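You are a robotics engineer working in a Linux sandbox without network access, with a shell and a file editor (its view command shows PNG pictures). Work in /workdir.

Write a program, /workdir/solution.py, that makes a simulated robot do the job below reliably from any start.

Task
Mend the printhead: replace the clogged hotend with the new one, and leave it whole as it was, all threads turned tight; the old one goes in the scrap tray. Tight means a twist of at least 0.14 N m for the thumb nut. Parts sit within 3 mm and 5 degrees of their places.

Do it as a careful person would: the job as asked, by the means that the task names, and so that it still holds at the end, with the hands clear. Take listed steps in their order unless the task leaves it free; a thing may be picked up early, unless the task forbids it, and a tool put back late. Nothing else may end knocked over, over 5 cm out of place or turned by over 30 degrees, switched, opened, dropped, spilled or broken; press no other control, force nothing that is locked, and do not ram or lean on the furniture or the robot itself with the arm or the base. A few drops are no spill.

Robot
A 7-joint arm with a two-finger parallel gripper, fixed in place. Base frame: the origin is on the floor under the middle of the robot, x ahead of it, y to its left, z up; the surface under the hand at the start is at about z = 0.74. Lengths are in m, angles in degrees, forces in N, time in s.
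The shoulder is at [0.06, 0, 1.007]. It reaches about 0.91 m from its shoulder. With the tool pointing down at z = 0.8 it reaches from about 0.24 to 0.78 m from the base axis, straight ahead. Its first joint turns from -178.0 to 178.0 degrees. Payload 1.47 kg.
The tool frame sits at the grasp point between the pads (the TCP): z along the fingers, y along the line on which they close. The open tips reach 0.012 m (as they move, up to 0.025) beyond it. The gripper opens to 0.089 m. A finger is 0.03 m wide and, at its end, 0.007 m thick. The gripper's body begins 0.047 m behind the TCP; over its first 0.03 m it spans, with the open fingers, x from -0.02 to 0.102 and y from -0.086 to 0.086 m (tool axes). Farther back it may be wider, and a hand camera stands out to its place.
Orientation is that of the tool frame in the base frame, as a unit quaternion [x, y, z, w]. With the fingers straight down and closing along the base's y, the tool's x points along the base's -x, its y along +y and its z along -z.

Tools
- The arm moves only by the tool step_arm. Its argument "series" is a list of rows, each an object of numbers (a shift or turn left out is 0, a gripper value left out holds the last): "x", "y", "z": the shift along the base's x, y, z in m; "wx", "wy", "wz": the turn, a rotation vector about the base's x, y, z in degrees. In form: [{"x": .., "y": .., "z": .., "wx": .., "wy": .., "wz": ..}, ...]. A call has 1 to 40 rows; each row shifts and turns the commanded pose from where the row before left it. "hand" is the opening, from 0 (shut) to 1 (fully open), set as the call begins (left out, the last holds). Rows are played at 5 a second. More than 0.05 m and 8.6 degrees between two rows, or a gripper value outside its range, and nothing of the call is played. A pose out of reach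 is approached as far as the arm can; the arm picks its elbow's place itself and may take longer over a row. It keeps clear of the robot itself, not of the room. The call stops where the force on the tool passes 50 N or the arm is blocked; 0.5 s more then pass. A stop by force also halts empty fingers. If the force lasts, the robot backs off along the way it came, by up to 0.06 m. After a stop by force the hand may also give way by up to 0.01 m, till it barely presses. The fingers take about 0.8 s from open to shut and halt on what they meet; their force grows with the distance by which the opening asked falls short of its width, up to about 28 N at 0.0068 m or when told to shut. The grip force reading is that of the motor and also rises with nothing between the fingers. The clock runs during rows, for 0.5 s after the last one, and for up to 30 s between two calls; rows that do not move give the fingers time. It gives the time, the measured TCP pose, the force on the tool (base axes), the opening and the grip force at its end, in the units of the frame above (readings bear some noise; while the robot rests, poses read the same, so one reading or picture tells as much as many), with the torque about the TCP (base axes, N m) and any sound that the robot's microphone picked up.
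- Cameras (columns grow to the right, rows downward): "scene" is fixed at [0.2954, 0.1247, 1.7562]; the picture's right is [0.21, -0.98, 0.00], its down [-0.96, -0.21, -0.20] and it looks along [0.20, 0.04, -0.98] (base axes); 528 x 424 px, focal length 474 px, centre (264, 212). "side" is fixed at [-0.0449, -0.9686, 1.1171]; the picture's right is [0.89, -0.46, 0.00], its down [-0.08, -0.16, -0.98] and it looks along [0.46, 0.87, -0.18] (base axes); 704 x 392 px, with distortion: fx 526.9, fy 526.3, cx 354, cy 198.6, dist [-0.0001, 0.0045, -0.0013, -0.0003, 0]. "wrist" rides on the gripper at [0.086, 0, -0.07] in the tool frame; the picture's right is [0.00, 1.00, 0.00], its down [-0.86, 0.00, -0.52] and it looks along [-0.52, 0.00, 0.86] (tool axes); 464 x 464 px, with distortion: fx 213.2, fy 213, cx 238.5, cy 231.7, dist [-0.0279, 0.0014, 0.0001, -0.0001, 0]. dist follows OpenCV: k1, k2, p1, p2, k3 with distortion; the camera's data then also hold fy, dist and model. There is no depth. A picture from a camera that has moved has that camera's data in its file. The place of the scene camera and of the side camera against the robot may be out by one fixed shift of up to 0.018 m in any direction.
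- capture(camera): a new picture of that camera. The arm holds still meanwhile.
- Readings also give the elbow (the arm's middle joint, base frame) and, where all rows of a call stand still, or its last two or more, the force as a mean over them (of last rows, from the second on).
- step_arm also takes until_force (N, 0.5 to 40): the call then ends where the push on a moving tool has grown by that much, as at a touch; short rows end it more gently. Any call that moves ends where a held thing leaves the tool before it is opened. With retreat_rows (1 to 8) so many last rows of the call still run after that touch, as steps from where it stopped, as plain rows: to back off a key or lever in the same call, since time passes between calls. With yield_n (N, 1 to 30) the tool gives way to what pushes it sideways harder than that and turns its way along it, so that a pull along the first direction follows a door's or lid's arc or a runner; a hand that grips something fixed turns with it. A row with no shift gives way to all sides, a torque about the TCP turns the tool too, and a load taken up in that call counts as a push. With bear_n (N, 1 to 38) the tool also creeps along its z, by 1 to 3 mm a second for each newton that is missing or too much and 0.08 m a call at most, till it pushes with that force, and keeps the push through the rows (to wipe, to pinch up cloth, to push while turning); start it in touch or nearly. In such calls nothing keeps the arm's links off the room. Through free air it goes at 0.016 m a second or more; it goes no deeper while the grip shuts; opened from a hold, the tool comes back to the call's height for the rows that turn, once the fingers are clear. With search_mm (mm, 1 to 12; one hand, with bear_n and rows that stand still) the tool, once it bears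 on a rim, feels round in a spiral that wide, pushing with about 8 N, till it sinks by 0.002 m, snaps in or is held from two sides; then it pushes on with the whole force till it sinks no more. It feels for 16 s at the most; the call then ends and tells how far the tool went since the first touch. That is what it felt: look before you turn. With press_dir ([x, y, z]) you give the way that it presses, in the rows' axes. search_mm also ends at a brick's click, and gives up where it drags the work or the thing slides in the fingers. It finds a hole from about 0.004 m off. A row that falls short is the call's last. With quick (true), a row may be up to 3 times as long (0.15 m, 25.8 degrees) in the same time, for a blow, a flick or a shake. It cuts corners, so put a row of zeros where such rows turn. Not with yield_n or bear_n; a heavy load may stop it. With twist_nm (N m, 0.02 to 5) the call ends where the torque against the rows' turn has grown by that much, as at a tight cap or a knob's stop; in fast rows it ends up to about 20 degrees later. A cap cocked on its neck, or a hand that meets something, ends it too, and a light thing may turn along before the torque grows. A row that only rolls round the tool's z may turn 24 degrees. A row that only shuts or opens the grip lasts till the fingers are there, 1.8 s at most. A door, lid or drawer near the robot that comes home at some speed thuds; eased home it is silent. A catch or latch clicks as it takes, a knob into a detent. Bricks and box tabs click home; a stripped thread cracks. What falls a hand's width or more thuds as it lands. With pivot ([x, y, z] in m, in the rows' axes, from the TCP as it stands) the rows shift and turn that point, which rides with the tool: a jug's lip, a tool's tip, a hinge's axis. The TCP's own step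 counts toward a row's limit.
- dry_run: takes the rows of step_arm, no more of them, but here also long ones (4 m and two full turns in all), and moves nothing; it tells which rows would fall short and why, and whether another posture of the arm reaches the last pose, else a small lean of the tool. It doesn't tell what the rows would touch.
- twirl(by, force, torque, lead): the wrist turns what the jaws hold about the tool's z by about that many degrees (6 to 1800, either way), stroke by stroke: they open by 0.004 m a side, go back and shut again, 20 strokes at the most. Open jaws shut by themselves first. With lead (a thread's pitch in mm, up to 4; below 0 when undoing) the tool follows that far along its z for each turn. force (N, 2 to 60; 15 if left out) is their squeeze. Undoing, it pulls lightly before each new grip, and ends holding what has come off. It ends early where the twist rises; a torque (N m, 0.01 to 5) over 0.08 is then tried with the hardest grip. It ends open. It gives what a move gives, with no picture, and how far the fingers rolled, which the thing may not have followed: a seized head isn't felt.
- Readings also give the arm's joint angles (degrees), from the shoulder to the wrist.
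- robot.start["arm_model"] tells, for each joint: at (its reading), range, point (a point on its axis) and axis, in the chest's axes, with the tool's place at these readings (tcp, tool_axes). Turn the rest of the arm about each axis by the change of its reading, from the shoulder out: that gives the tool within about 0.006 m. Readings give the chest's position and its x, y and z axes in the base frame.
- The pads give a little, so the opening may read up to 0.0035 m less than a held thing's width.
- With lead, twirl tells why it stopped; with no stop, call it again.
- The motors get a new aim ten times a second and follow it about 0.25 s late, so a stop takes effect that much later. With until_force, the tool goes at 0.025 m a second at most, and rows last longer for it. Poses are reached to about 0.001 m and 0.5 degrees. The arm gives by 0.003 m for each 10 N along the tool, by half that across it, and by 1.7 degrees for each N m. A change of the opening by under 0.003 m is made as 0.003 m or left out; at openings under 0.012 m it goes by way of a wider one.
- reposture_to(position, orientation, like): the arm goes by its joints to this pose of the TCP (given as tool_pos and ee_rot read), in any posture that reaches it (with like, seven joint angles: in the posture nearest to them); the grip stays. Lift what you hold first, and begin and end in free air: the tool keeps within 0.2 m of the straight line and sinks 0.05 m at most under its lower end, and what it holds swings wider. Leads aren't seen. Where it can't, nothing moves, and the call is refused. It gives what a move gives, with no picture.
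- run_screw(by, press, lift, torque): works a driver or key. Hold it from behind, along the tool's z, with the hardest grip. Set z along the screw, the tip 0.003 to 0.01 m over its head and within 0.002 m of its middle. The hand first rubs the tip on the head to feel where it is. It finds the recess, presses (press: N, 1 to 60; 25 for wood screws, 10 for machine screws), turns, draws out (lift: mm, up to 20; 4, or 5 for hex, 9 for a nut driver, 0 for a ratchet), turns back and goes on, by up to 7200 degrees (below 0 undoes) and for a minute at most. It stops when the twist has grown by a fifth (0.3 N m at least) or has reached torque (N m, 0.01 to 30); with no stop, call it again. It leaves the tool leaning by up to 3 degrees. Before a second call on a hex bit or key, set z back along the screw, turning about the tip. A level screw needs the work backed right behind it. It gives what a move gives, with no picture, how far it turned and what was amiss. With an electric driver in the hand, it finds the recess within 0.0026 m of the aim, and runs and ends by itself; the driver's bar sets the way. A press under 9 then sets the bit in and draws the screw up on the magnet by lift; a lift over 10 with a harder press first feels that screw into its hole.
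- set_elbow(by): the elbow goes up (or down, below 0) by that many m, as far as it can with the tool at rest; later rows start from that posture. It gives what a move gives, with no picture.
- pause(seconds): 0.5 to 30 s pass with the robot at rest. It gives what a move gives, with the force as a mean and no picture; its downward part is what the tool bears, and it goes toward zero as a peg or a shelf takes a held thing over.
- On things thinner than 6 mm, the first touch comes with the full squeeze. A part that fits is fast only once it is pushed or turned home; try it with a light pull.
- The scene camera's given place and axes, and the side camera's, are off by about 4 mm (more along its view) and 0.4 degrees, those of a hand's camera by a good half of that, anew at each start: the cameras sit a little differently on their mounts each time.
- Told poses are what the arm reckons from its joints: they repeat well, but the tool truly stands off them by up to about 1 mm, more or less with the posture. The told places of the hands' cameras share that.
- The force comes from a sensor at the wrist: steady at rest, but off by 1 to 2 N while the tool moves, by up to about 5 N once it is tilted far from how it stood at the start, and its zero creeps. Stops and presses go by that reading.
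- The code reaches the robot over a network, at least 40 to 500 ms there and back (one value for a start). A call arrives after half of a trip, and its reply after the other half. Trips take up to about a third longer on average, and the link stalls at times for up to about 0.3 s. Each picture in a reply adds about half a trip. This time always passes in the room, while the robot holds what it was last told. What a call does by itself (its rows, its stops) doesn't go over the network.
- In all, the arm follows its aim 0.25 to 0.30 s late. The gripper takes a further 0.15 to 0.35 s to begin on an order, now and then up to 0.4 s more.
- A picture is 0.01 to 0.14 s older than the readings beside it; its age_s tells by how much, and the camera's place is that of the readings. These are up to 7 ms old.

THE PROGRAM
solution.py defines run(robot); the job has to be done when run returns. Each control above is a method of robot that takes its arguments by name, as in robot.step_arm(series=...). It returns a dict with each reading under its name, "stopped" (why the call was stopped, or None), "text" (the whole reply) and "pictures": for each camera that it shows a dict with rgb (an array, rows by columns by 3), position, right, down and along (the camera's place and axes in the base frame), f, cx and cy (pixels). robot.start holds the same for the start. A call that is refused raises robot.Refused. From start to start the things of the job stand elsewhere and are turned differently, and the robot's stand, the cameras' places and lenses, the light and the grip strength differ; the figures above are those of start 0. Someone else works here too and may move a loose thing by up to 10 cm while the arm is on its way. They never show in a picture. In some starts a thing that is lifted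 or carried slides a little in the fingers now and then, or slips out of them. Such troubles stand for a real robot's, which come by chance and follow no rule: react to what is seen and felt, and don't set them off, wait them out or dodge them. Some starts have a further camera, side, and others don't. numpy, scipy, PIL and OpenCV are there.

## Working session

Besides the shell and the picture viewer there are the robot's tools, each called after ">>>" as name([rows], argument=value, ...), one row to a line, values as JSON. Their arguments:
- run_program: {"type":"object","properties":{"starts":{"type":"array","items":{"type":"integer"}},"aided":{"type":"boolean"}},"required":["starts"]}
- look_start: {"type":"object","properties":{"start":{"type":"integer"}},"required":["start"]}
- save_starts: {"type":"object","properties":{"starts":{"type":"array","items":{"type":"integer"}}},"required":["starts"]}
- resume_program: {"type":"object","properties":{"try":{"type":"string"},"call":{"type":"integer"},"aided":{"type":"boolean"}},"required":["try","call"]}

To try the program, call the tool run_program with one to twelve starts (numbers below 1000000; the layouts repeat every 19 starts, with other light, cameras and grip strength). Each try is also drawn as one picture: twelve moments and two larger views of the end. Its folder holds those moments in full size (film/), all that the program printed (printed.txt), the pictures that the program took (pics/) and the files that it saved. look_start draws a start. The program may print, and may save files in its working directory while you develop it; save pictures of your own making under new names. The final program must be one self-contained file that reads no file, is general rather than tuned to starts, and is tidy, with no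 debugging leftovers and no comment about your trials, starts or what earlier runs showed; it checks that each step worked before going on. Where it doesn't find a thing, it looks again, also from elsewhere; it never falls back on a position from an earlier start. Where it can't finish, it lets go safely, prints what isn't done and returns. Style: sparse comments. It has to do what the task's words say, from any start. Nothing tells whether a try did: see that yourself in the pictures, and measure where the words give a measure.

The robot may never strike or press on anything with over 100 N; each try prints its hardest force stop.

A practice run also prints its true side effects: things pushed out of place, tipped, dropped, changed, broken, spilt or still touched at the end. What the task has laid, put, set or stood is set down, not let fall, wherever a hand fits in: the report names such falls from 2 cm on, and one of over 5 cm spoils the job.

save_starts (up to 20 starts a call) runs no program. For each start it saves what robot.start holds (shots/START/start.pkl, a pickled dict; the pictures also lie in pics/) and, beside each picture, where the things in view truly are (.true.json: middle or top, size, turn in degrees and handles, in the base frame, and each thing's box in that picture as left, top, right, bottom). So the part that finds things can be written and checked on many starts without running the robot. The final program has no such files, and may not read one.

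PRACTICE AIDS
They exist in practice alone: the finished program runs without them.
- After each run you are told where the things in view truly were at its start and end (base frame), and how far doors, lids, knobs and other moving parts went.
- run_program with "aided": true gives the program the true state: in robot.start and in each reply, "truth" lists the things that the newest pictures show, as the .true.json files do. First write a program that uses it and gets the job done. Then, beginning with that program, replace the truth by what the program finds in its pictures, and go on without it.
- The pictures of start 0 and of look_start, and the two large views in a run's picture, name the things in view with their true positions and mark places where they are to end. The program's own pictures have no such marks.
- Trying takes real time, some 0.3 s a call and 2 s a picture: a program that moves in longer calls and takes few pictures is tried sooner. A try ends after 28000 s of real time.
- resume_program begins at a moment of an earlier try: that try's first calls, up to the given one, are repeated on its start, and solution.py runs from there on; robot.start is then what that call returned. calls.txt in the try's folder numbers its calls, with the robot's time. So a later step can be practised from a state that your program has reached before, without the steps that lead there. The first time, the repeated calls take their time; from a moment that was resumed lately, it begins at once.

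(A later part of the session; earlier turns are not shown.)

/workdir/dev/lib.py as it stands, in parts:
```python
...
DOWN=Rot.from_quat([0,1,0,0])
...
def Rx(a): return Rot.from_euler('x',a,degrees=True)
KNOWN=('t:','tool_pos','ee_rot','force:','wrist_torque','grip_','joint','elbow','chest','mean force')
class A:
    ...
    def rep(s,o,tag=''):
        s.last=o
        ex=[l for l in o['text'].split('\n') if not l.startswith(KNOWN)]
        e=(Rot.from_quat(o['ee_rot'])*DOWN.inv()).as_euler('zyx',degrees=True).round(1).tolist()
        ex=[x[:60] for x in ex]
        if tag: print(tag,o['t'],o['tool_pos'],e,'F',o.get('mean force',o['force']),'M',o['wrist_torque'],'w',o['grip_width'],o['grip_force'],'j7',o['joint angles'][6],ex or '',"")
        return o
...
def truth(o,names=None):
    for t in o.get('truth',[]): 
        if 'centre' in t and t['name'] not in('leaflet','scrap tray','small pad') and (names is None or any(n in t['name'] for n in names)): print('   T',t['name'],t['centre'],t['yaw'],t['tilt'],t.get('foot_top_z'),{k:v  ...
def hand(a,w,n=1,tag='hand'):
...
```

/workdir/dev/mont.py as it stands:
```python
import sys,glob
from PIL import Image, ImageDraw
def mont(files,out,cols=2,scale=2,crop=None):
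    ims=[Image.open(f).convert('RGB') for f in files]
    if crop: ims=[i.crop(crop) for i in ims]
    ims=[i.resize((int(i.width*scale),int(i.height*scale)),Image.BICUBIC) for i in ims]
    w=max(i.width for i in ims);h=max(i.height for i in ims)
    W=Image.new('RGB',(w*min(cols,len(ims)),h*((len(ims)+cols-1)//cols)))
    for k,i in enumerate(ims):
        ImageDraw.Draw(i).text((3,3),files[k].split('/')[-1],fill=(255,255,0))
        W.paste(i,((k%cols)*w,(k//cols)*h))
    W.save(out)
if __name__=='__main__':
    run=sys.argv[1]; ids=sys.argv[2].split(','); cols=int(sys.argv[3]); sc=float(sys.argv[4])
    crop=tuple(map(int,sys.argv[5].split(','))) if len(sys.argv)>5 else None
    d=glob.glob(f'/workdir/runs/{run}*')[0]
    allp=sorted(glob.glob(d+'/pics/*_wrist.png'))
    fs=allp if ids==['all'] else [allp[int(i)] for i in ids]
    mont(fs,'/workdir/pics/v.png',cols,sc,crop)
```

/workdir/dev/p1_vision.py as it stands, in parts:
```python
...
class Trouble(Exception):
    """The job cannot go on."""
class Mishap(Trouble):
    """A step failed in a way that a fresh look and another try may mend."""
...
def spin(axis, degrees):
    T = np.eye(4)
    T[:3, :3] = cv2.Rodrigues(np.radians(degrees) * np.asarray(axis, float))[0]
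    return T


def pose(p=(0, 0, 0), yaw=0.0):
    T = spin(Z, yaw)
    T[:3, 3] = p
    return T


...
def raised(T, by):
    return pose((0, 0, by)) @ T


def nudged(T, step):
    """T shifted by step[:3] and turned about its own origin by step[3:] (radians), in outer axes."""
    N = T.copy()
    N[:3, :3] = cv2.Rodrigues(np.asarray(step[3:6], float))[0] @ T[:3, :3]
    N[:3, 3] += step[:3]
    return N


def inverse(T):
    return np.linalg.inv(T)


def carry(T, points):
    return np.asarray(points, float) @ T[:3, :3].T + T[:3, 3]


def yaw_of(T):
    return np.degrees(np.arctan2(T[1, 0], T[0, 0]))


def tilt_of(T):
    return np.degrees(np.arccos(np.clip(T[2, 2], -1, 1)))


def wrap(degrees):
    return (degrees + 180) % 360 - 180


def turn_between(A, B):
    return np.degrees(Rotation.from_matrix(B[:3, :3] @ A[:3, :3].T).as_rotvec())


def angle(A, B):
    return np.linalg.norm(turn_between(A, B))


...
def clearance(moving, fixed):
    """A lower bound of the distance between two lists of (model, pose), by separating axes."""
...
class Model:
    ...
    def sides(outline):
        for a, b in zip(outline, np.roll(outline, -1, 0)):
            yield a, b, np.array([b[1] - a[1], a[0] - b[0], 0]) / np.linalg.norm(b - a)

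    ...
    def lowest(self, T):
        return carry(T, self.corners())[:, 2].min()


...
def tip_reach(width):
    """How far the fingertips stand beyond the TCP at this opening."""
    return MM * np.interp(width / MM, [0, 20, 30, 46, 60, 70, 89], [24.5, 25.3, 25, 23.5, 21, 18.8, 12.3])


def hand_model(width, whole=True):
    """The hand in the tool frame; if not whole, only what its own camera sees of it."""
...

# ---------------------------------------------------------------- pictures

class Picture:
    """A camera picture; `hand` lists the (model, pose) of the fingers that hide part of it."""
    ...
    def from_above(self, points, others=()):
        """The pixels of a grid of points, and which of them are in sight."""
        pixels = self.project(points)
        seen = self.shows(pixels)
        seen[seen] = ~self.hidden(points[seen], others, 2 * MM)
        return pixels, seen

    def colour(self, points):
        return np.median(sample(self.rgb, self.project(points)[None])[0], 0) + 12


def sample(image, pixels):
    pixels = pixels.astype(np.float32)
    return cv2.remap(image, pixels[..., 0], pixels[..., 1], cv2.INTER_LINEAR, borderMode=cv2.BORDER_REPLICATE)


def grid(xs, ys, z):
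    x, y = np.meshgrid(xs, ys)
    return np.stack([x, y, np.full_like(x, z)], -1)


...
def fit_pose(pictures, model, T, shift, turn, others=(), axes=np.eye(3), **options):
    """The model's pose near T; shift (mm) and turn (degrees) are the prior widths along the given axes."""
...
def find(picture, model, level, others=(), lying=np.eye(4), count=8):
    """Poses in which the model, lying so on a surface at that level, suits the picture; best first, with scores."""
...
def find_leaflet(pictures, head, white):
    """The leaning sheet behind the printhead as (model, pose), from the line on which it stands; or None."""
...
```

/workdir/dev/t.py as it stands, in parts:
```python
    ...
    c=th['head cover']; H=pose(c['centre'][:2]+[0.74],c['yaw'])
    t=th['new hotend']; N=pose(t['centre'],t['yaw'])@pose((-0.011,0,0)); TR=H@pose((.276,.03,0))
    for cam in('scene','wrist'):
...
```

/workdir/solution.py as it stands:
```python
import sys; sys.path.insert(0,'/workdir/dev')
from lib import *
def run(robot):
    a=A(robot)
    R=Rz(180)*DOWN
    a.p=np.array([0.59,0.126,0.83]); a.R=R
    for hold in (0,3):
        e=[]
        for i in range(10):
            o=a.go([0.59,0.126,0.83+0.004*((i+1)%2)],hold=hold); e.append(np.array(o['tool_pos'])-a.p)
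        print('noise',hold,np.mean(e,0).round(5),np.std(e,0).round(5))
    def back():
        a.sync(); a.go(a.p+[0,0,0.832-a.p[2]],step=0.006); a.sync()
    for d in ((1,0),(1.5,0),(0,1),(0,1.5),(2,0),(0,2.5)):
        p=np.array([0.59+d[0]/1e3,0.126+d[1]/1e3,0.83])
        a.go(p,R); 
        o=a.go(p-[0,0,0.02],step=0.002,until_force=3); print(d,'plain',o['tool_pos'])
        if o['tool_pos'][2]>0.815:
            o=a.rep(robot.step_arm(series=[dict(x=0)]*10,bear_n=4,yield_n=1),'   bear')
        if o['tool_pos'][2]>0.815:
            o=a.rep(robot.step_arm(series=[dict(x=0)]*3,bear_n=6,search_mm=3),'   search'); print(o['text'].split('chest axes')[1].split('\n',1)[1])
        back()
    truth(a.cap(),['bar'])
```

```bash
cd /workdir/dev; cat > p2_arm.py <<'E'


# ---------------------------------------------------------------- the arm

FULL_OPENING = 0.089
STILL = [{'x': 0.0}]


class Arm:
    def __init__(self, robot):
        self.robot = robot
        self.read(robot.start)
        self.mount = np.eye(4)
        self.opening = FULL_OPENING
        model = robot.start['arm_model']
        joints, axis = np.array(model['point']), np.array(model['axis'][6])
        self.shoulder = joints[1] + robot.start['chest position']
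        self.span = np.linalg.norm(joints[3] - joints[1]) + np.linalg.norm(joints[5] - joints[3])
        hand = model['tcp'] - joints[5]
        self.hand_length, self.wrist_offset = abs(hand @ axis), np.linalg.norm(np.cross(hand, axis))

    def read(self, reply):
        self.tool = pose(reply['tool_pos'])
        self.tool[:3, :3] = Rotation.from_quat(reply['ee_rot']).as_matrix()
        self.width = reply['grip_width']
        self.force = np.array(reply.get('mean force', reply['force']))
        self.roll = reply['joint angles'][6]
        self.text = reply['text']
        log('      ', reply['t'], np.round(self.tool[:3, 3] * 1e3, 1), f'yaw {yaw_of(self.tool @ DOWN):.1f} lean {tilt_of(self.tool @ DOWN):.1f}', 'F', self.force, 'w', self.width, 'j7', self.roll, reply['stopped'] or '', [l for l in self.text.split('\n') if l.startswith('heard')] or '') #DBG
        return reply['stopped']

    def heading(self, point):
        return np.degrees(np.arctan2(*(point[:2] - self.shoulder[:2])[::-1]))

    def twist(self, T):
        """About the angle of the last joint at this tool pose."""
        return wrap(self.heading(T[:3, 3]) - yaw_of(T @ DOWN) + 180)

    def slack(self, T):
        """How far this tool pose lies within the arm's reach."""
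        d = T[:3, 3] - self.hand_length * T[:3, 2] - self.shoulder
        along = d @ T[:3, 2]
        return self.span - np.hypot(np.sqrt(d @ d - along ** 2) - self.wrist_offset, along)

    def reaches(self, T):
        return self.slack(T) > 0.008 and abs(self.twist(T)) < 160 and np.hypot(*T[:2, 3]) > 0.26

    def upright(self, point, twist=0.0):
        return pose(point, self.heading(point) + 180 - twist) @ DOWN

    def line(self, A, B, step, degrees=7.5):
        """Poses from A to B, turning the way round that the last joint allows."""
        start = self.twist(A)
        if abs(start) > 120 and angle(A, self.tool) < 30:
            start = self.roll + wrap(start - self.roll)
        yaw = wrap(self.heading(B[:3, 3]) - self.heading(A[:3, 3])) + start - self.twist(B)
        if angle(A, B) < 10:
            yaw = 0.0
        rest = turn_between(A, spin(Z, -yaw) @ B)
        n = int(np.ceil(max(gap(A, B) / step, (abs(yaw) + np.linalg.norm(rest)) / degrees, 1e-6)))
        poses = [spin(Z, s * yaw) @ spin(rest, s) @ A for s in np.arange(1, n + 1) / n]
        for k, T in enumerate(poses, 1):
            T[:3, 3] = A[:3, 3] + (B - A)[:3, 3] * k / n
        return poses

    def play(self, rows, **options):
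        log('    play', len(rows), options) #DBG
        for first in range(0, len(rows), 40):
            stopped = self.read(self.robot.step_arm(series=rows[first:first + 40], **options))
            if stopped:
                return stopped

    def move(self, *targets, step=0.04, turn=True, **options):
        """Along straight lines through the targets; gives the reason if it was stopped."""
        poses = [self.tool]
        for target in targets:
            poses += self.line(poses[-1], target, step)
        rows = [dict(zip(('x', 'y', 'z', 'wx', 'wy', 'wz'), map(float, [*(B - A)[:3, 3], *(turn_between(A, B) * turn)])))
                for A, B in zip(poses, poses[1:])]
        return self.play(rows, **options)

    def settle(self, target):
        """Work off what a move left of its error."""
        for _ in range(4):
            turn = angle(self.tool, target) > 0.4
            if gap(self.tool, target) < 0.3 * MM and not turn:
                break
            if self.move(target, step=0.005, turn=turn):
                raise Mishap('the hand met something')

    def feel(self, by, force, step=0.002):
        """A straight move that ends at a touch; tells whether it was stopped."""
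        return bool(self.move(pose(by) @ self.tool, step=step, turn=False, until_force=force))

    def set_opening(self, width):
        self.opening = float(np.clip(width, 0, FULL_OPENING))
        self.play(STILL * 3, hand=self.opening / FULL_OPENING)

    def unfold(self):
        """Into a posture with the elbow up and the last joint in the middle of its range."""
        heading = float(np.clip(self.heading(self.tool[:3, 3]), -40, 40))
        point = carry(pose(self.shoulder, heading), (0.33, 0, 0))
        point[2] = self.tool[2, 3]
        home = Rotation.from_matrix(self.upright(point)[:3, :3]).as_quat()
        try:
            self.read(self.robot.reposture_to(position=point.tolist(), orientation=home.tolist(),
                                              like=[heading, -10, 0, 120, 0, 70, 0]))
        except self.robot.Refused:
            self.move(self.upright(point))

    def picture(self, camera='wrist'):
        data = self.robot.capture(camera=camera)['pictures'][camera]
        log('    picture', camera, count()) #DBG
        if camera != 'wrist':
            return Picture(data)
        return Picture(data, [(hand_model(self.width, whole=False), self.tool)], self.mount)
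E
cat > p3_job.py <<'E'


# ---------------------------------------------------------------- parts and grips

class Grip:
    """Fingers closing along `heading` (degrees) about `centre`, their tips `depth` below it; part frame, mm."""

    def __init__(self, heading, width, depth, centre=(0, 0, 0), cost=0.0, offsets=(0,), leans=(0,)):
        self.frame = pose(MM * np.array(centre), heading - 90) @ DOWN
        self.width, self.depth, self.cost = width * MM, depth * MM, cost
        self.offsets, self.leans = offsets, leans

    def choices(self):
        """(cost, tool pose in the part's frame) for each way of taking this grip."""
        for flip, offset, lean in itertools.product((0, 180), self.offsets, self.leans):
            tips = pose((offset * MM, 0, self.depth - tip_reach(self.width)))
            yield self.cost + abs(offset) / 5 + abs(lean) / 4, self.frame @ spin(Z, flip) @ spin(Y, lean) @ tips


class Part:
    """`home` is its middle in the printhead's frame, `entry` how far above that it first meets its seat (mm)."""

    def __init__(self, name, model, home, entry, grips, yaws=(0,)):
        self.name, self.model, self.grips, self.yaws = name, model, grips, yaws
        self.home, self.entry = pose(MM * np.array(home)), entry * MM
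        self.pose = None
        self.seated = False


def hotend_grips():
    offsets, leans = (0, -4, 4, -8, 8, -11, 11), (0, -7, 7, -14, 14)
    return [Grip(0, 48.4, 1.6, (11.2, 0, 0), 0, offsets, leans),
            Grip(0, 48.4, 4.0, (11.2, 0, 0), 1, offsets, leans),
            Grip(90, 22, 1.0, (21.5, 0, 0), 3),
            Grip(90, 22, 4.0, (0, 0, 0), 3, (0, -8, 8, -16, 16), (0, -7, 7, -14, 14, -21, 21))]


# ---------------------------------------------------------------- the job

CAMERA_OFFSET = 0.086
HOVER = 0.05
TRIES = 6


class Job:
    def __init__(self, robot):
        self.robot, self.arm = robot, Arm(robot)
        self.cover = Part('cover', COVER, (0, 0, 51.7), 36, [Grip(0, 46, -3, offsets=(0, -10, 10))])
        self.nut = Part('thumb nut', NUT, (0, 26, 61), 8, [Grip(a, 19.8, 4.8) for a in range(0, 180, 30)], range(0, 360, 30))
        self.bar = Part('clamp bar', BAR, (0, 0, 50), 16, [Grip(0, 14, 2.4, offsets=(0, -5, 5, -18, 18))], (0, 180))
        self.old = Part('clogged hotend', HOTEND, (0, 0, 38), 6, hotend_grips())
        self.new = Part('new hotend', HOTEND, (0, 0, 38), 6, hotend_grips())
        self.tray = Part('scrap tray', TRAY, (0, 0, 0), 0, [])
        self.parts = [self.cover, self.nut, self.bar, self.old, self.new, self.tray]
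        self.table, self.head, self.leaflet, self.white = 0.74, None, None, None
        self.holding, self.held, self.grip_width = None, None, None

    # ---- what stands where

    def things(self, *without):
        """All that is known to stand on the table, as (model, pose)."""
        fixed = ([(HEAD, self.head)] if self.head is not None else []) + ([self.leaflet] if self.leaflet else [])
        return fixed + [(p.model, p.pose) for p in self.parts
                        if p.pose is not None and p is not self.holding and p not in without]

    def carried(self, tool):
        return [(self.holding.model, tool @ self.held)] if self.holding else []

    def room(self, tool, width, *without, load=()):
        """The hand's clearance at this pose."""
        return clearance([(hand_model(width), tool), *load], [(TABLE, pose((0, 0, self.table))), *self.things(*without)])

    def set_head(self, T):
        self.head = T
        for part in self.parts:
            if part.seated:
                part.pose = T @ part.home

    # ---- getting about

    def go(self, *targets, **options):
        """A move through free air, which must not lose what the hand holds."""
        stopped = self.arm.move(*targets, **options)
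        self.check_hold()
        if stopped:
            raise Mishap(f'a move was stopped: {stopped}')

    def check_hold(self):
        if self.holding and self.arm.width < self.grip_width - 4 * MM:
            part, self.holding = self.holding, None
            part.pose, part.seated = self.arm.tool @ self.held, False
            raise Mishap(f'the {part.name} slipped out of the fingers')

    def travel(self, target):
        """Up, across and down, no higher than the things in the way ask."""
        arm = self.arm
        start = arm.tool
        aside = arm.upright((start[:3, 3] + target[:3, 3]) / 2 * (0.8, 0.8, 1), arm.twist(target))
        for stops in ([start, target], [start, aside, target]):
            for z in max(start[2, 3], target[2, 3]) + np.arange(0, 0.2, 0.012):
                level = [raised(T, z - T[2, 3]) for T in stops]
                path = [T for A, B in zip(level, level[1:]) for T in arm.line(A, B, 0.015, 12)]
                if all(arm.slack(T) > 0.003 and self.room(T, arm.width, load=self.carried(T)) > 0.008 for T in path[::-1]):
                    corners = [T for T in level if gap(T, start) > MM or T is not level[0]]
                    return self.go(*corners, *([target] if gap(level[-1], target) > MM else []),
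                                   step=0.025 if self.holding else 0.04)
        raise Mishap('there is no clear way')

    def look_at(self, point, height, twist=0.0, behind=0.0, side=0.0):
        """A picture with the TCP that high above the table and the camera that far behind and beside the point."""
        arm = self.arm
        for lift, inward in itertools.product((0, 0.03, 0.06, 0.1), (0, 0.03, 0.07, 0.12, 0.2, 0.3)):
            spot = np.array([*point[:2], self.table + height + lift])
            spot[:2] *= max(1 - inward / np.hypot(*spot[:2]), 0.36 / np.hypot(*spot[:2]))
            tool = arm.upright(spot, twist) @ pose((behind - CAMERA_OFFSET, side, 0))
            if arm.reaches(tool) and self.room(tool, arm.width, load=self.carried(tool)) > 0.015:
                self.travel(tool)
                return arm.picture()
        raise Mishap('there is no room to look from')

    # ---- finding the printhead

    def overviews(self):
        """Pictures of the whole table, from the fixed camera and from the hand's."""
        arm = self.arm
        middle = arm.heading(self.head[:3, 3]) if self.head is not None else 15
        for k, turn in enumerate((0, 35, -35, 70, -70)):
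            point = carry(pose(arm.shoulder, middle + turn), (0.33 if k == 0 else 0.4, 0, 0))
            point[2] = self.table + 0.25
            self.travel(arm.upright(point, 150 if turn < 0 else -150))
            yield arm.picture()
            yield arm.picture('scene')
            self.travel(arm.upright(point * (1.3, 1.3, 1)))
            yield arm.picture()

    def find_head(self):
        start = self.robot.start['pictures']
        first = [Picture(start['scene']), Picture(start['wrist'], [(hand_model(self.arm.width, whole=False), self.arm.tool)])]
        self.arm.unfold()
        for picture in itertools.chain(first, self.overviews()):
            for score, T in find(picture, HEAD, self.table, count=16)[:1]:
                log('head', score, T[:3, 3], yaw_of(T)) #DBG
                if score > 0.42 and self.survey(T):
                    return
        raise Trouble('the printhead was not found')

    def survey(self, guess):
        """Fit the printhead's pose and the camera's mount together, from pictures all round it."""
        arm, middle = self.arm, carry(guess, (-0.02, 0, 0))
        self.table = guess[2, 3] if self.head is not None else self.table
        pictures = [self.look_at(middle, 0.2, -145, 0.07)]
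        found = find(pictures[0], HEAD, self.table, count=16)
        if not found or found[0][0] < 0.45:
            return False
        guess = found[0][1]
        for twist, height, behind in ((-70, 0.13, 0.06), (85, 0.2, 0.07), (0, 0.12, 0.07)):
            pictures.append(self.look_at(middle, height, twist, behind))

        def solve(T, height):
            def state(q):
                return nudged(T, [*q[6:9], 0, 0, q[9]]), nudged(np.eye(4), q[:6])

            spread = [0.003] * 3 + [0.007] * 3 + [0.01, 0.01, height, 0.03]
            q, support = fit(pictures, HEAD, state, spread, [(COVER, T @ self.cover.home)], (8, 6, 6, 4, 3, 2, 2))
            log('survey', np.round(q[:3] * 1e3, 2), np.round(np.degrees(q[3:6]), 2), np.round(state(q)[0][:3, 3] * 1e3, 2), yaw_of(state(q)[0]), support) #DBG
            return *state(q), support

        head, arm.mount, support = solve(guess, 0.005)
        if support < 0.6:
            return False
        self.white = pictures[-1].colour(carry(head, grid(MM * np.arange(-88, -46, 3.0), MM * np.arange(-39, -18, 3.0), 0.03)).reshape(-1, 3))
        self.leaflet = find_leaflet(pictures, head, self.white)
        log('leaflet', self.leaflet and (np.round((inverse(head) @ self.leaflet[1])[:3, 3] * 1e3), wrap(yaw_of(self.leaflet[1]) - yaw_of(head)), self.leaflet[0].boxes[0, 1, 0])) #DBG
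        for part in (self.cover, self.nut, self.bar, self.old):
            part.seated = True
        self.set_head(head)
        self.table = head[2, 3]
        head, arm.mount, _ = solve(raised(head, self.touch_cover()), 0)
        self.set_head(head)
        self.table = head[2, 3]
        return True

    def over_cover(self, above):
        """The tool pose that has the shut fingertips that far above the cover's place."""
        top = self.head @ self.cover.home @ pose((0, 0, 21.7 * MM + tip_reach(0) + above))
        return min((top @ pose(yaw=yaw) @ DOWN for yaw in (90, 270)), key=lambda T: abs(self.arm.twist(T)))

    def touch_cover(self):
        """How much higher the cover is felt than seen."""
        self.arm.set_opening(0)
        self.travel(self.over_cover(0.012))
        if not self.arm.feel(-0.024 * Z, 2.5, 0.001):
            raise Trouble('the cover is not where it was seen')
        error = self.arm.tool[2, 3] - self.over_cover(0)[2, 3]
        log('touch', error) #DBG
        self.go(self.over_cover(0.03))
        self.arm.set_opening(FULL_OPENING)
        return error

    def recheck_head(self, picture):
        """The arm's told poses err a little with its posture, so the printhead is measured anew near each step."""
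        others = [(p.model, p.pose) for p in self.parts if p.seated and p is not self.holding] + self.carried(self.arm.tool)
        T, support = fit_pose([picture], HEAD, self.head, (1, 1, 0), (0, 0, 0.2), others, reaches=(4, 3, 2, 2))
        log('  head', np.round((T - self.head)[:3, 3] * 1e3, 2), round(wrap(yaw_of(T) - yaw_of(self.head)), 2), round(support, 2)) #DBG
        if support > 0.6 and gap(T, self.head) < 3 * MM:
            self.set_head(T)

    # ---- finding loose things

    def is_it(self, part, picture, T):
        """Tell the part by its colour from what has the same shape."""
        def tint(x, y, z):
            r, g, b = np.log(picture.colour(carry(T, MM * grid(np.linspace(*x, 5), np.linspace(*y, 5), z).reshape(-1, 3))) / self.white)
            return r - g, r - b

        if part.model is HOTEND:
            log('    tint', tint((19, 27), (-6, 6), 6.5)) #DBG
            return (tint((19, 27), (-6, 6), 6.5)[1] > 0.2) == (part is self.old)
        if part is self.bar:
            return tint((-3, 3), (-18, 18), 4)[0] > 0.6
        if part is self.tray:
            return tint((-50, 50), (-35, 35), 4)[0] > 0.5
        return True

    def sightings(self, part, picture, least):
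        """Poses of the part that suit the picture, best first."""
        others = [t for t in self.things(part) if t[0] is not HEAD and t[0] is not TRAY]
        found = find(picture, part.model, self.table, others)
        log('  seen', part.name, [(round(s, 2), np.round(T[:3, 3] * 1e3).tolist(), round(yaw_of(T))) for s, T in found[:3]]) #DBG
        return [T for score, T in found if score > least]

    def guesses(self, part):
        if part.pose is not None:
            yield part.pose
            yield from self.sightings(part, self.look_at(part.pose[:3, 3], 0.24, behind=0.07), 0.55)[:2]
        for picture in itertools.chain([self.arm.picture('scene')], self.overviews()):
            yield from self.sightings(part, picture, 0.6)[:2]

    def locate(self, part):
        """Find the loose part and measure its pose from two sides."""
        if self.arm.opening < FULL_OPENING:
            self.arm.set_opening(FULL_OPENING)
        height = 0.15 if part is self.tray else 0.09
        for guess in self.guesses(part):
            first = self.look_at(guess[:3, 3], height, behind=0.03)
            for T in self.sightings(part, first, 0.55):
                if not self.is_it(part, first, T):
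                    continue
                part.pose = T
                side = 0.06 if self.head[:3, 3] @ self.arm.tool[:3, 1] < T[:3, 3] @ self.arm.tool[:3, 1] else -0.06
                pictures = [first, self.look_at(T[:3, 3], height, behind=0.03, side=side)]
                T, support = self.measure(part, pictures, T)
                if support > 0.55:
                    part.pose = T
                    return
                break
        part.pose = None
        raise Trouble(f'the {part.name} was not found')

    def measure(self, part, pictures, T):
        others = self.things(part)
        free, support = fit_pose(pictures, part.model, T, (4, 4, 5), (8, 8, 8), others, reaches=(8, 6, 4, 3, 2, 2))
        level = pose(free[:3, 3], yaw_of(free))
        level = raised(level, self.table - part.model.lowest(level))
        level, level_support = fit_pose(pictures, part.model, level, (2, 2, 0.3), (0, 0, 3), others)
        log('  measured', part.name, np.round(free[:3, 3] * 1e3, 1), f'yaw {yaw_of(free):.1f} tilt {tilt_of(free):.1f} {support:.2f} | level', np.round(level[:3, 3] * 1e3, 1), f'{level_support:.2f}') #DBG
        if level_support > support - 0.08 and gap(level, free) < 2 * MM:
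            return level, level_support
        return free, support

    # ---- picking up

    def usable(self, tool, width, part):
        """The clearance at a grasp or release pose; below zero if it is out of reach."""
        if not (self.arm.reaches(tool) and self.arm.slack(raised(tool, 0.03)) > 0.004):
            return -1.0
        return self.room(tool, width, part)

    def plan_grasp(self, part, goals):
        """The best grip for the part as it lies: (tool pose in its frame, width, opening, sideways shift).

        A grip that also serves at one of the goals is preferred."""
        choices = [(cost + abs(self.arm.twist(part.pose @ G)) / 60, G, grip.width)
                   for grip in part.grips for cost, G in grip.choices()]
        best, plan = np.inf, None
        for cost, G, width in sorted(choices, key=lambda c: c[0]):
            if cost >= best:
                break
            if self.usable(part.pose @ G, width, part) < 0.2 * MM:
                continue
            if goals and max(self.usable(goal @ G, width + 6 * MM, part) for goal in goals) < 0.2 * MM:
                cost += 6
            for spare, shift in ((14, 0), (9, 0), (12, 3), (12, -3), (6, 0)):
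                hand = [(hand_model(width + spare * MM), part.pose @ G @ pose((0, shift * MM, 0)))]
                free = clearance(hand, self.things(part)) / MM
                total = cost + (14 - spare) / 4 + abs(shift) / 3 + (0 if part.seated else max(0, 4 - free))
                if free > 0.2 and total < best:
                    best, plan = total, (G, width, width + spare * MM, shift * MM)
        if plan is None:
            raise Mishap(f'there is no room to grip the {part.name}')
        log('  plan', part.name, round(best, 2), np.round(plan[0][:3, 3] * 1e3, 1), round(yaw_of(plan[0] @ DOWN)), round(tilt_of(plan[0] @ DOWN)), plan[1:]) #DBG
        return plan

    def grasp(self, part, goals):
        arm = self.arm
        if not part.seated:
            self.locate(part)
        G, width, opening, shift = self.plan_grasp(part, goals)
        approach = G @ pose((0, shift, 0))
        hover = part.pose @ approach @ pose((0, 0, -HOVER))
        self.travel(hover if arm.reaches(hover) else part.pose @ approach @ pose((0, 0, -0.03)))
        picture = arm.picture()
        if part.seated:
            self.recheck_head(picture)
        else:
            T, support = fit_pose([picture], part.model, part.pose, (1.5, 1.5, 0), (0, 0, 1.5), self.things(part), reaches=(4, 3, 2, 2))
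            log('  hover', np.round((T - part.pose)[:3, 3] * 1e3, 2), round(angle(T, part.pose), 2), round(support, 2)) #DBG
            if support < 0.5 or gap(T, part.pose) > 4 * MM:
                raise Mishap(f'the {part.name} is no longer where it was')
            part.pose = T
        arm.set_opening(opening)
        target = part.pose @ approach
        top = carry(part.pose, part.model.corners())[:, 2].max()
        above = target @ pose((0, 0, target[2, 3] - tip_reach(opening) - top - 4 * MM))
        self.go(above, step=0.01)
        arm.settle(above)
        if arm.move(target, step=0.003, turn=False, until_force=3) and gap(arm.tool, target) > 2 * MM:
            raise Mishap(f'a finger met something at the {part.name}')
        arm.set_opening(0)
        if abs(arm.width - width) > 3 * MM:
            raise Mishap(f'the grip on the {part.name} failed')
        error = carry(inverse(arm.tool), (part.pose @ G)[:3, 3])
        self.holding, self.held, self.grip_width = part, pose(error * (1, 0, 1)) @ inverse(G), arm.width

    def unscrew(self):
        arm = self.arm
        for _ in range(4):
            stopped = arm.read(self.robot.twirl(by=-1800, force=30, lead=-1.0))
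            if 'come off' in (stopped or ''):
                arm.set_opening(0)
                self.check_hold()
                return
        self.holding = None
        raise Mishap('the thumb nut does not come off')

    def pick_up(self, part, goals):
        self.grasp(part, goals)
        lift = 0.012
        if part.seated:
            lift = part.entry + 0.009
            if part is self.nut:
                self.unscrew()
                lift = 0.012
        part.seated = False
        self.go(raised(self.arm.tool, lift), step=0.004, turn=False)

    def recheck_hold(self, picture):
        """Follow a part that has slid in the fingers."""
        part, tool = self.holding, self.arm.tool
        T, support = fit_pose([picture], part.model, tool @ self.held, (3, 0.2, 2), (0.3, 8, 0.3), axes=tool[:3, :3])
        seen = inverse(tool) @ T
        log('  hold', part.name, np.round((seen - self.held)[:3, 3] * 1e3, 2), np.round(turn_between(self.held, seen), 1), round(support, 2)) #DBG
        if support > 0.5 and (gap(seen, self.held) > 1.5 * MM or angle(seen, self.held) > 4):
            self.held = seen

    # ---- setting down

    def plan_release(self, goals):
        """The first of the goals at which the hand has room as it holds the part; None if there is none."""
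        for goal in goals:
            if self.usable(goal @ inverse(self.held), self.grip_width + 6 * MM, self.holding) > 0:
                return goal

    def release(self):
        arm, part = self.arm, self.holding
        part.pose = arm.tool @ self.held
        spare = next((s for s in (14 * MM, 9 * MM) if self.room(arm.tool, self.grip_width + s) > 0), 6 * MM)
        self.holding = None
        arm.set_opening(self.grip_width + spare)
        self.go(arm.tool @ pose((0, 0, -HOVER * 0.7)), step=0.008, turn=False)

    def set_down(self, goal):
        arm = self.arm
        self.travel(raised(goal, 0.014) @ inverse(self.held))
        self.recheck_hold(arm.picture())
        touched = arm.feel(-0.022 * Z, 2.5)
        self.check_hold()
        if not touched or (arm.tool @ self.held)[2, 3] > goal[2, 3] + 0.008:
            self.go(raised(arm.tool, 0.02), step=0.01)
            raise Mishap(f'there is no level ground for the {self.holding.name}')
        self.release()

    def parking(self, part):
        """Poses for the part on plain, free table in front of the printhead; best first."""
        front = carry(self.head, (0, -0.16, 0))
        picture = self.look_at(front, 0.22, behind=0.08)
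        points = carry(self.head, grid(np.arange(-0.3, 0.3, 0.003), np.arange(-0.36, -0.03, 0.003), 0))
        pixels, seen = picture.from_above(points)
        view = cv2.GaussianBlur(np.log(sample(picture.rgb, pixels) + 12), (0, 0), 1)
        busy = cv2.morphologyEx(view, cv2.MORPH_GRADIENT, np.ones((3, 3))).max(2) > 0.15
        plain = 0.003 * cv2.distanceTransform(np.pad(seen & ~busy, 1).astype(np.uint8), cv2.DIST_L2, 5)[1:-1, 1:-1]
        radius = np.linalg.norm(part.model.corners()[:, :2], axis=1).max()
        spots = []
        for point, margin in zip(points[::5, ::5].reshape(-1, 3), plain[::5, ::5].ravel() - radius):
            T = pose(point, yaw_of(self.head))
            T = raised(T, self.table - part.model.lowest(T))
            if margin > 0 and np.hypot(*point[:2]) > 0.34:
                free = clearance([(part.model, T)], self.things(part))
                spots.append((gap(T, self.head) + 3 * max(0, 0.045 - free) + 2 * max(0, 0.02 - margin), T))
        if not spots:
            raise Mishap('there is no free spot on the table')
        return [T for _, T in sorted(spots, key=lambda s: s[0])]

    def park(self, spots):
        turned = [spot @ pose(yaw=yaw) for spot in spots[:5] for yaw in (0, 45, -45, 90, -90, 135, -135, 180)]
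        goal = self.plan_release(sorted(turned, key=lambda T: abs(self.arm.twist(T @ inverse(self.held))) > 100))
        if goal is None:
            raise Trouble(f'there is no room to set the {self.holding.name} down')
        self.set_down(goal)

    # ---- the steps

    def take_off(self, part):
        spots = self.parking(part)
        self.pick_up(part, spots[:1])
        self.park(spots)

    def in_tray(self):
        floor = self.tray.pose @ pose((0, 0, 0.012))
        return [floor @ pose(yaw=yaw) @ pose((-0.011, 0, 0)) for yaw in (0, 180, 90, 270)]

    def scrap(self, part):
        self.locate(self.tray)
        self.pick_up(part, self.in_tray())
        self.travel(raised(self.in_tray()[0] if False else self.plan_release(self.in_tray()), 0.05) @ inverse(self.held))
        T, support = fit_pose([self.arm.picture()], TRAY, self.tray.pose, (4, 4, 0), (0, 0, 3), self.carried(self.arm.tool))
        log('  tray', np.round((T - self.tray.pose)[:3, 3] * 1e3, 1), support) #DBG
        self.set_down(self.plan_release(self.in_tray()))

    def places(self, part):
        return [self.head @ part.home @ pose(yaw=yaw) for yaw in part.yaws]

    def put_on(self, part):
        arm = self.arm
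        spots = self.parking(part) if part is self.new else []
        self.pick_up(part, self.places(part))
        goal = self.plan_release(sorted(self.places(part), key=lambda T: abs(arm.twist(T @ inverse(self.held)))))
        if goal is None:
            self.park(spots)
            raise Mishap(f'the {part.name} needs another grip')
        place = inverse(self.head) @ goal

        def aim(above):
            return raised(self.head @ place, above) @ inverse(self.held)

        def height():
            self.check_hold()
            log('  height', round((arm.tool - aim(0))[2, 3] * 1e3, 2), np.round((arm.tool - aim(0))[:2, 3] * 1e3, 2)) #DBG
            return (arm.tool - aim(0))[2, 3]

        self.travel(aim(part.entry + 0.011))
        picture = arm.picture()
        self.recheck_hold(picture)
        self.recheck_head(picture)
        self.go(aim(part.entry + 0.003), step=0.004)
        arm.settle(aim(part.entry + 0.003))
        arm.feel(-(part.entry + 0.006) * Z, 3, 0.0015)
        rest = {self.nut: 6.2 * MM, self.cover: 1.8 * MM}.get(part, 0)
        if height() > rest + 1.2 * MM:
            arm.play(STILL * 3, bear_n=6, search_mm=3)
        if height() > rest + 1.2 * MM:
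            raise Trouble(f'the {part.name} does not go in')
        if part is self.cover:
            arm.play(STILL * 8, bear_n=24)
            height()
            self.go(raised(arm.tool, 0.006), step=0.003, turn=False)
        if part is self.nut:
            self.holding = None
            for _ in range(3):
                stopped = arm.read(self.robot.twirl(by=1800, force=20, lead=1.0, torque=0.24))
                if 'torque' in (stopped or ''):
                    break
            arm.read(self.robot.twirl(by=120, force=30, lead=1.0, torque=0.27))
            height()
            self.go(raised(arm.tool, 0.035), step=0.008, turn=False)
        else:
            self.release()
        part.seated = True
        self.set_head(self.head)
        picture = arm.picture()
        self.recheck_head(picture)
        T, support = fit_pose([picture], part.model, self.head @ place, (2, 2, 2), (3, 3, 3), self.things(part))
        log('  check', part.name, np.round((inverse(self.head @ place) @ T)[:3, 3] * 1e3, 2), np.round(turn_between(self.head @ place, T), 1), round(support, 2)) #DBG

    def recover(self):
        arm = self.arm
        if self.holding:
            raise Trouble('no recovery yet')
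        if arm.width < 0.01:
            arm.move(raised(arm.tool, 0.03), step=0.01, turn=False)
        else:
            arm.set_opening(arm.width + 0.008)
            arm.move(raised(arm.tool, 0.04), step=0.01, turn=False)

    def attempt(self, step, part):
        for _ in range(TRIES):
            try:
                log('STEP', step.__name__, part.name) #DBG
                return step(part)
            except Mishap as mishap:
                print(f'Trying again: {mishap}.')
                self.recover()
        raise Trouble(f'the {part.name} could not be handled')

    def run(self):
        self.find_head()
        self.locate(self.new)
        for step, part in ((self.take_off, self.cover), (self.take_off, self.nut), (self.take_off, self.bar), (self.scrap, self.old),
                           (self.put_on, self.new), (self.put_on, self.bar), (self.put_on, self.nut), (self.put_on, self.cover)):
            self.attempt(step, part)
        self.travel(raised(self.arm.tool, 0.1))


def run(robot):
    try:
        Job(robot).run()
        print('The printhead is mended.')
    except Trouble as trouble:
        print(f'Not done: {trouble}.')
E
cat > build.py <<'E'
import sys,re
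src=''.join(open(f'/workdir/dev/{n}.py').read() for n in ('p1_vision','p2_arm','p3_job'))
if len(sys.argv)>1 and sys.argv[1]=='final':
    src=''.join(l for l in src.splitlines(True) if '#DBG' not in l)
else:
    src+='''

_N=[0]
def count(): _N[0]+=1; return _N[0]
def log(*a): print(*a)
'''
open('/workdir/solution.py','w').write(src)
E
python3 build.py; python3 -c "import sys; sys.path.insert(0,'/workdir'); import solution"
```

```text
(no output)
```

>>> run_program(starts=[0])

```text
start 0: the program ran to its end; ended at 756 s after 220 calls; force stops 0; side effects: none; picture: runs/016_start0/film.png
truly, at the start (base frame, m): new hotend middle [0.481, 0.26, 0.748], turned 40.0 degrees; head cover middle [0.59, 0.126, 0.792], turned -90.0 degrees; clogged hotend middle [0.59, 0.115, 0.778], turned -90.0 degrees; scrap tray top [0.62, -0.15, 0.744], turned 90.0 degrees; scrap tray middle [0.62, -0.15, 0.751], turned -90.0 degrees; leaflet middle [0.789, 0.255, 0.873], turned -87.0 degrees; small pad middle [0.58, 0.39, 0.742], turned -90.0 degrees
truly, at the end (base frame, m): new hotend middle [0.59, 0.115, 0.778], turned -90.0 degrees; clamp bar middle [0.589, 0.126, 0.79], turned -91.0 degrees; thumb nut middle [0.616, 0.126, 0.801], turned 68.0 degrees; head cover middle [0.396, 0.127, 0.761], turned -90.0 degrees; clogged hotend middle [0.621, -0.148, 0.752], turned -91.0 degrees; scrap tray top [0.62, -0.15, 0.744], turned 90.0 degrees
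cene 50
  seen cover [(np.float64(0.97), [401.0, 130.0, 761.0], 90), (np.float64(0.4), [596.0, 152.0, 761.0], -83), (np.float64(0.39), [102.0, 13.0, 761.0], -142)]
    play 31 {}
       708.7 [349.4 110.1 829.6] yaw -158.9 lean 0.3 F [-0.5  0.  -0.2] w 0.0888 j7 31.0  
    picture wrist 51
  seen cover [(np.float64(0.3), [363.0, 127.0, 761.0], -90), (np.float64(0.28), [427.0, 127.0, 761.0], -90), (np.float64(0.26), [151.0, 107.0, 761.0], -159)]
    play 14 {}
       713.7 [ 561.3 -190.2  989.4] yaw 159.2 lean 0.5 F [-0.1 -0.1 -0.5] w 0.0888 j7 24.6  
    picture wrist 52
  seen cover [(np.float64(0.47), [592.0, 103.0, 761.0], 146), (np.float64(0.42), [585.0, 176.0, 761.0], 82), (np.float64(0.41), [587.0, 106.0, 761.0], 100)]
    play 34 {}
       722.8 [105.9 398.1 988.3] yaw 53.5 lean 0.4 F [-0.1 -0.2 -0.4] w 0.0888 j7 -119.6  
    picture wrist 53
  seen cover [(np.float64(0.26), [663.0, 390.0, 761.0], -89), (np.float64(0.19), [207.0, 889.0, 761.0], 1)]
    picture scene 54
  seen cover [(np.float64(0.31), [596.0, 152.0, 761.0], -75), (np.float64(0.28), [719.0, 128.0, 761.0], 152), (np.float64(0.27), [575.0, 391.0, 761.0], 0)]
    play 22 {}
       729.4 [137.7 515.4 990.1] yaw -98.4 lean 0.3 F [-0.2  0.3 -0.1] w 0.0888 j7 -14.7  
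    picture wrist 55
  seen cover [(np.float64(0.37), [558.0, 177.0, 761.0], -138), (np.float64(0.27), [577.0, 101.0, 761.0], -129), (np.float64(0.2), [-131.0, 16.0, 761.0], 152)]
    play 39 {}
       740.9 [ 282.  -334.4  989.7] yaw -26.5 lean 0.1 F [ 0.  -0.1 -0.5] w 0.0888 j7 154.6  
    picture wrist 56
  seen cover [(np.float64(0.22), [632.0, -800.0, 761.0], 89), (np.float64(0.18), [507.0, -595.0, 761.0], 0), (np.float64(0.17), [246.0, -814.0, 761.0], 121)]
    picture scene 57
  seen cover [(np.float64(0.97), [401.0, 130.0, 761.0], 90), (np.float64(0.4), [596.0, 152.0, 761.0], -83), (np.float64(0.37), [99.0, 17.0, 761.0], -176)]
    play 36 {}
       750.3 [349.8 109.3 829.7] yaw -159.4 lean 0.1 F [-0.2  0.2 -0.1] w 0.0888 j7 6.3  
    picture wrist 58
  seen cover [(np.float64(0.27), [427.0, 128.0, 761.0], -90), (np.float64(0.27), [151.0, 106.0, 761.0], 24), (np.float64(0.17), [355.0, 122.0, 761.0], 105)]
    play 18 {}
       755.3 [ 364.6 -434.7  989.9] yaw 125.1 lean 0.5 F [0.3 0.  0.1] w 0.0888 j7 -14.0  
    picture wrist 59
  seen cover [(np.float64(0.47), [589.0, 84.0, 761.0], -115), (np.float64(0.21), [546.0, 199.0, 762.0], 23), (np.float64(0.19), [622.0, -58.0, 761.0], -137)]
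Not done: the cover was not found.
```

```bash
cd /workdir; cat > dev/lg.sh <<'E'
#!/bin/bash
# lg.sh RUN [all]
f=$(ls -d /workdir/runs/$1*)/printed.txt
if [ "$2" = all ]; then cat $f; else grep -v "^    play\|^    picture" $f | grep -v "^       .* j7 [-0-9.]*  $"; fi | sed 's/np.float64(\([-0-9.e]*\))/\1/g; s/  */ /g; s/\(\.[0-9][0-9][0-9]\)[0-9]*/\1/g; s/\.0,/,/g' | cut -c1-200
E
chmod +x dev/lg.sh; dev/lg.sh 016 | head -90; ls runs/016*/pics | grep png | tr '\n' ' '
```

```text
head 0.698 [0.597 0.129 0.740 ] -89.834
survey [2.69 0.87 0.58] [-0.07 -0.14 -0.01] [589.47 126.59 741.65] -90.135 0.921
leaflet (array([-104., 106., 0.]), 3.044, 0.241)
 35.7 [589.7 126.9 837.4] yaw 179.7 lean 0.1 F [-0.5 0. 0.2] w 0.0 j7 5.7 stopped in row 17: the force on the tool changed by as much as was asked; the commanded pose now lies on the row's line, as fa
touch -0.002
survey [ 2.68 -0.15 2.47] [-0.05 -0.14 -0.01] [589.44 126.58 739.5 ] -90.145 0.925
 seen new hotend [(0.9, [478, 258, 747.0], 40), (0.4, [767, -312, 747.0], 24), (0.32, [768, 621, 747.0], -28)]
 seen new hotend [(0.88, [471, 253, 747.0], 40), (0.36, [473, -21, 747.0], -89), (0.27, [554, 263, 747.0], 0)]
 tint (np.float32(-0.001), np.float32(-0.065))
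 measured new hotend [472.5 253.3 744.8] yaw 40.5 tilt 7.6 0.76 | level [471.6 252.8 747.4] 0.78
STEP take_off cover
 plan cover 0.23 [-0. 0. 26.5] -90 0 (0.046, 0.06, 0.0)
 head [-0.34 0.02 -0. ] 0.02 0.93
 62.3 [589. 126.2 863.6] yaw 179.9 lean 0.4 F [-0.3 0.1 -0.5] w 0.046 j7 6.5 ['heard: pop']
 hold cover [ 0.47 -0.34 0.09] [-0.1 -0.6 -0. ] 0.95
 67.9 [395.1 126.8 788.1] yaw 179.9 lean 0.3 F [-0.6 0.2 0.4] w 0.046 j7 20.4 stopped in row 9: the force on the tool changed by as much as was asked; the commanded pose now lies on the row's line, as
STEP take_off thumb nut
 plan thumb nut 0.22 [-0. 0. 20.5] -90 0 (0.019, 0.033, 0.0)
 head [0.37 0.53 0. ] -0.03 0.94
 256.2 [615.7 125.9 831.5] yaw 19.2 lean 0.5 F [-0.4 0. -0.3] w 0.02 j7 -169.7 it has come off its thread and is still held 
 hold thumb nut [-0.4 -0.11 -0.45] [ 0. -1.3 0. ] 0.56
 268.3 [529.4 -9. 767.3] yaw -179.8 lean 0.2 F [-0.5 -0.1 0.2] w 0.02 j7 2.2 stopped in row 10: the force on the tool changed by as much as was asked; the commanded pose now lies on the row's line, as
STEP take_off clamp bar
 plan clamp bar 0.23 [-0. 0. 22.7] -90 0 (0.014, 0.028, 0.0)
 head [-0.4 -0.76 -0. ] 0.01 0.87
 hold clamp bar [-0.64 -0.58 0.52] [-0.1 -0.6 -0.2] 0.81
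 294.7 [409.6 38.1 766. ] yaw 179.9 lean 0.2 F [-0.1 -0.3 0.2] w 0.014 j7 7.3 stopped in row 10: the force on the tool changed by as much as was asked; the commanded pose now lies on the row's line, a
STEP scrap clogged hotend
 seen scrap tray [(0.84, [626, -149, 739.0], 90), (0.53, [660, -380, 739.0], 0), (0.39, [602, 417, 740.0], 90)]
 seen scrap tray [(0.93, [617, -150, 736.0], 90), (0.63, [412, 174, 740.0], 90), (0.62, [524, -379, 740.0], 0)]
 measured scrap tray [ 620.5 -148.6 735.9] yaw 89.7 tilt 4.1 0.78 | level [ 618.9 -149. 739.2] 0.86
 plan clogged hotend 0.21 [11.2 0. 21.5] -90 0 (0.048, 0.062, 0.0)
 head [0.6 0.22 0. ] -0.02 0.94
 tray [-1.3 -0.8 0. ] 0.727
 hold clogged hotend [-0.09 -0.52 -0.35] [-0. 1. 0.1] 0.58
 329.4 [ 618.8 -148.5 773.7] yaw 179.8 lean 4.2 F [-0.2 -0.2 0.1] w 0.048 j7 -14.1 stopped in row 8: the force on the tool changed by as much as was asked; the commanded pose now lies on the row's lin
STEP put_on new hotend
 seen new hotend [(0.87, [472, 253, 747.0], 41), (0.44, [419, 54, 747.0], 2), (0.38, [168, 199, 748.0], 50)]
 tint (np.float32(-0.003), np.float32(-0.067))
 measured new hotend [471.9 252.9 745.9] yaw 40.5 tilt 2.0 0.73 | level [471.9 253.1 747. ] 0.69
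 plan new hotend 1.64 [11.2 0. 21.5] -90 0 (0.048, 0.062, 0.0)
 hover [ 0.48 -0.03 0. ] 0.48 0.93
 hold new hotend [-1.43 -0.55 0.57] [-0.1 -1.4 0.1] 0.83
 head [-0.1 -0.82 -0. ] -0.08 0.7
 368.0 [589.3 113.7 803. ] yaw 179.8 lean 1.5 F [-0.5 -0.1 -0.4] w 0.048 j7 17.9 stopped in row 7: the force on the tool changed by as much as was asked; the commanded pose now lies on the row's line,
 height 2.71 [-0.41 -0.28]
 377.0 [589.1 115.2 799.2] yaw -179.5 lean 0.6 F [-1.44 1.03 5.32] w 0.048 j7 17.1 stopped in row 3: it sank and bears again, or is held from two sides; the commanded pose is now the measured one 
 height -1.09 [-0.61 1.22]
 head [-0. 0.89 0. ] 0.08 0.94
 check new hotend [ 0.05 -2.09 -2.17] [-0.8 2.9 0. ] 0.78
STEP put_on clamp bar
 seen clamp bar [(0.96, [410, 39, 743.0], 90), (0.12, [443, 175, 744.0], 25)]
 measured clamp bar [409.9 38.8 743.5] yaw 89.7 tilt 0.9 0.91 | level [410. 38.7 743.5] 0.91
 plan clamp bar 0.11 [-0. 0. 22.7] 90 0 (0.014, 0.028, 0.0)
 hover [-0.41 -0.03 -0. ] 0.2 0.94
 hold clamp bar [-1.18 -0.25 1.97] [-0. -1.7 -0.1] 0.77
 head [ 0.32 -0.3 -0. ] -0.07 0.96
 407.4 [589.8 125.9 827.8] yaw 179.8 lean 1.6 F [-0.4 -0.2 0.2] w 0.014 j7 18.5 stopped in row 6: the force on the tool changed by as much as was asked; the commanded pose now lies on the row's line, 
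 height 13.55 [ 0.33 -0.19]
 412.4 [587.7 125.5 812.4] yaw 179.8 lean 1.2 F [-0.6 -0.06 3.96] w 0.014 j7 18.6 stopped in row 3: it sank and bears again, or is held from two sides; the commanded pose is now the measured one 
 height -1.85 [-1.77 -0.59]
 head [-0.3 0.29 0. ] 0.08 0.95
 check clamp bar [-0.25 -1.37 0.74] [-0.1 2.6 -0.2] 0.8
STEP put_on thumb nut
 seen thumb nut [(0.85, [528, -9, 747.0], 0), (0.53, [556, 79, 746.0], 36), (0.4, [536, 121, 747.0], 126)]
 measured thumb nut [528.8 -8.7 746.8] yaw -0.6 tilt 8.5 0.70 | level [528.8 -8.8 746.5] 0.69
 plan thumb nut 0.01 [-0. 0. 20.5] -180 0 (0.019, 0.033, 0.0)
 hover [-0.58 -0.29 0. ] 0.05 0.76
 hold thumb nut [-3.22 -0.01 0.49] [ 0. 17. -0.] 0.61
 head [-0.13 0.2 0. ] -0.04 0.95
 444.5 [624.2 126.6 827.1] yaw -180.0 lean 17.2 F [-0.1 -0.2 0.3] w 0.02 j7 13.9 stopped in row 5: the force on the tool changed by as much as was asked; the commanded pose now lies on the row's line,
 height 8.19 [-0.04 -0.12]
 452.8 [620.5 126.1 825. ] yaw 179.8 lean 17.0 F [ 0.17 -1.01 5.8 ] w 0.02 j7 14.0 stopped in row 3: it sank and bears again, or is held from two sides; the commanded pose is now the measured one 
 height 6.09 [-3.74 -0.62]
 height 1.69 [-3.74 -0.62]
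 head [0.47 0.44 0. ] 0.03 0.9
 check thumb nut [0.03 0.18 0.51] [-0.1 0.7 -0.1] 0.7
STEP put_on cover
 seen cover [(0.27, [360, 131, 761.0], -103), (0.26, [157, 103, 761.0], 0), (0.26, [431, 127, 761.0], 90)]
 seen cover [(0.27, [358, 128, 761.0], -90), (0.24, [570, 106, 761.0], 67)]
 seen cover [(0.43, [599, 139, 761.0], -78), (0.42, [90, 30, 761.0], -150), (0.26, [719, 126, 761.0], 151)]
 seen cover [(0.54, [574, 118, 761.0], 180), (0.43, [577, 179, 761.0], 173), (0.33, [689, 125, 761.0], 179)]
 seen cover [(0.4, [596, 152, 761.0], -82), (0.38, [102, 13, 761.0], -141), (0.24, [719, 204, 761.0], 17)]
 seen cover [(0.94, [396, 128, 762.0], 90), (0.47, [374, 128, 762.0], 90), (0.43, [571, 119, 760.0], -180)]
 seen cover [(0.26, [150, 100, 761.0], -160), (0.23, [434, 128, 761.0], 90)]
 seen cover [(0.54, [574, 126, 761.0], 1), (0.38, [377, 128, 761.0], -90), (0.35, [694, 87, 761.0], 46)]
 seen cover [(0.39, [596, 152, 761.0], -83), (0.24, [720, 204, 761.0], 16), (0.23, [724, 243, 761.0], 44)]
 seen cover [(0.45, [713, 343, 761.0], 3), (0.38, [569, 158, 761.0], 0), (0.36, [569, 196, 761.0], 4)]
 seen cover [(0.41, [568, 178, 761.0], -89), (0.39, [587, 95, 761.0], 31), (0.28, [710, 231, 762.0], -36)]
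 seen cover [(0.97, [401, 130, 761.0], 90), (0.4, [596, 152, 761.0], -83), (0.39, [102, 13, 761.0], -142)]
000_scene.png 000_side.png 000_wrist.png 004_wrist.png 007_wrist.png 010_wrist.png 012_wrist.png 020_scene.png 022_wrist.png 024_wrist.png 027_wrist.png 029_wrist.png 043_wrist.png 049_wrist.png 051_wrist.png 068_wrist.png 074_wrist.png 076_wrist.png 088_wrist.png 094_scene.png 096_wrist.png 098_wrist.png 100_wrist.png 112_wrist.png 114_wrist.png 120_wrist.png 123_wrist.png 125_wrist.png 127_wrist.png 137_wrist.png 148_wrist.png 151_wrist.png 153_wrist.png 155_wrist.png 165_wrist.png 175_wrist.png 179_wrist.png 181_wrist.png 183_wrist.png 194_wrist.png 211_wrist.png 214_wrist.png 216_wrist.png 217_scene.png 219_wrist.png 220_scene.png 222_wrist.png 224_wrist.png 226_wrist.png 227_scene.png 229_wrist.png 231_wrist.png 232_scene.png 234_wrist.png 236_wrist.png 238_wrist.png 239_scene.png 241_wrist.png 243_wrist.png 244_scene.png 246_wrist.png 248_wrist.png 
```

```bash
cd /workdir; python3 - <<'E'
import sys; sys.path.insert(0,'dev')
from mont import mont
d='runs/016_start0/pics/'
mont([d+f'{n:03d}_wrist.png' for n in (4,7,10,12,27,43,68,88,114,137,148,165,175,194,214,216)],'pics/v.png',4,0.85)
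E
```

```text
(no output)
```

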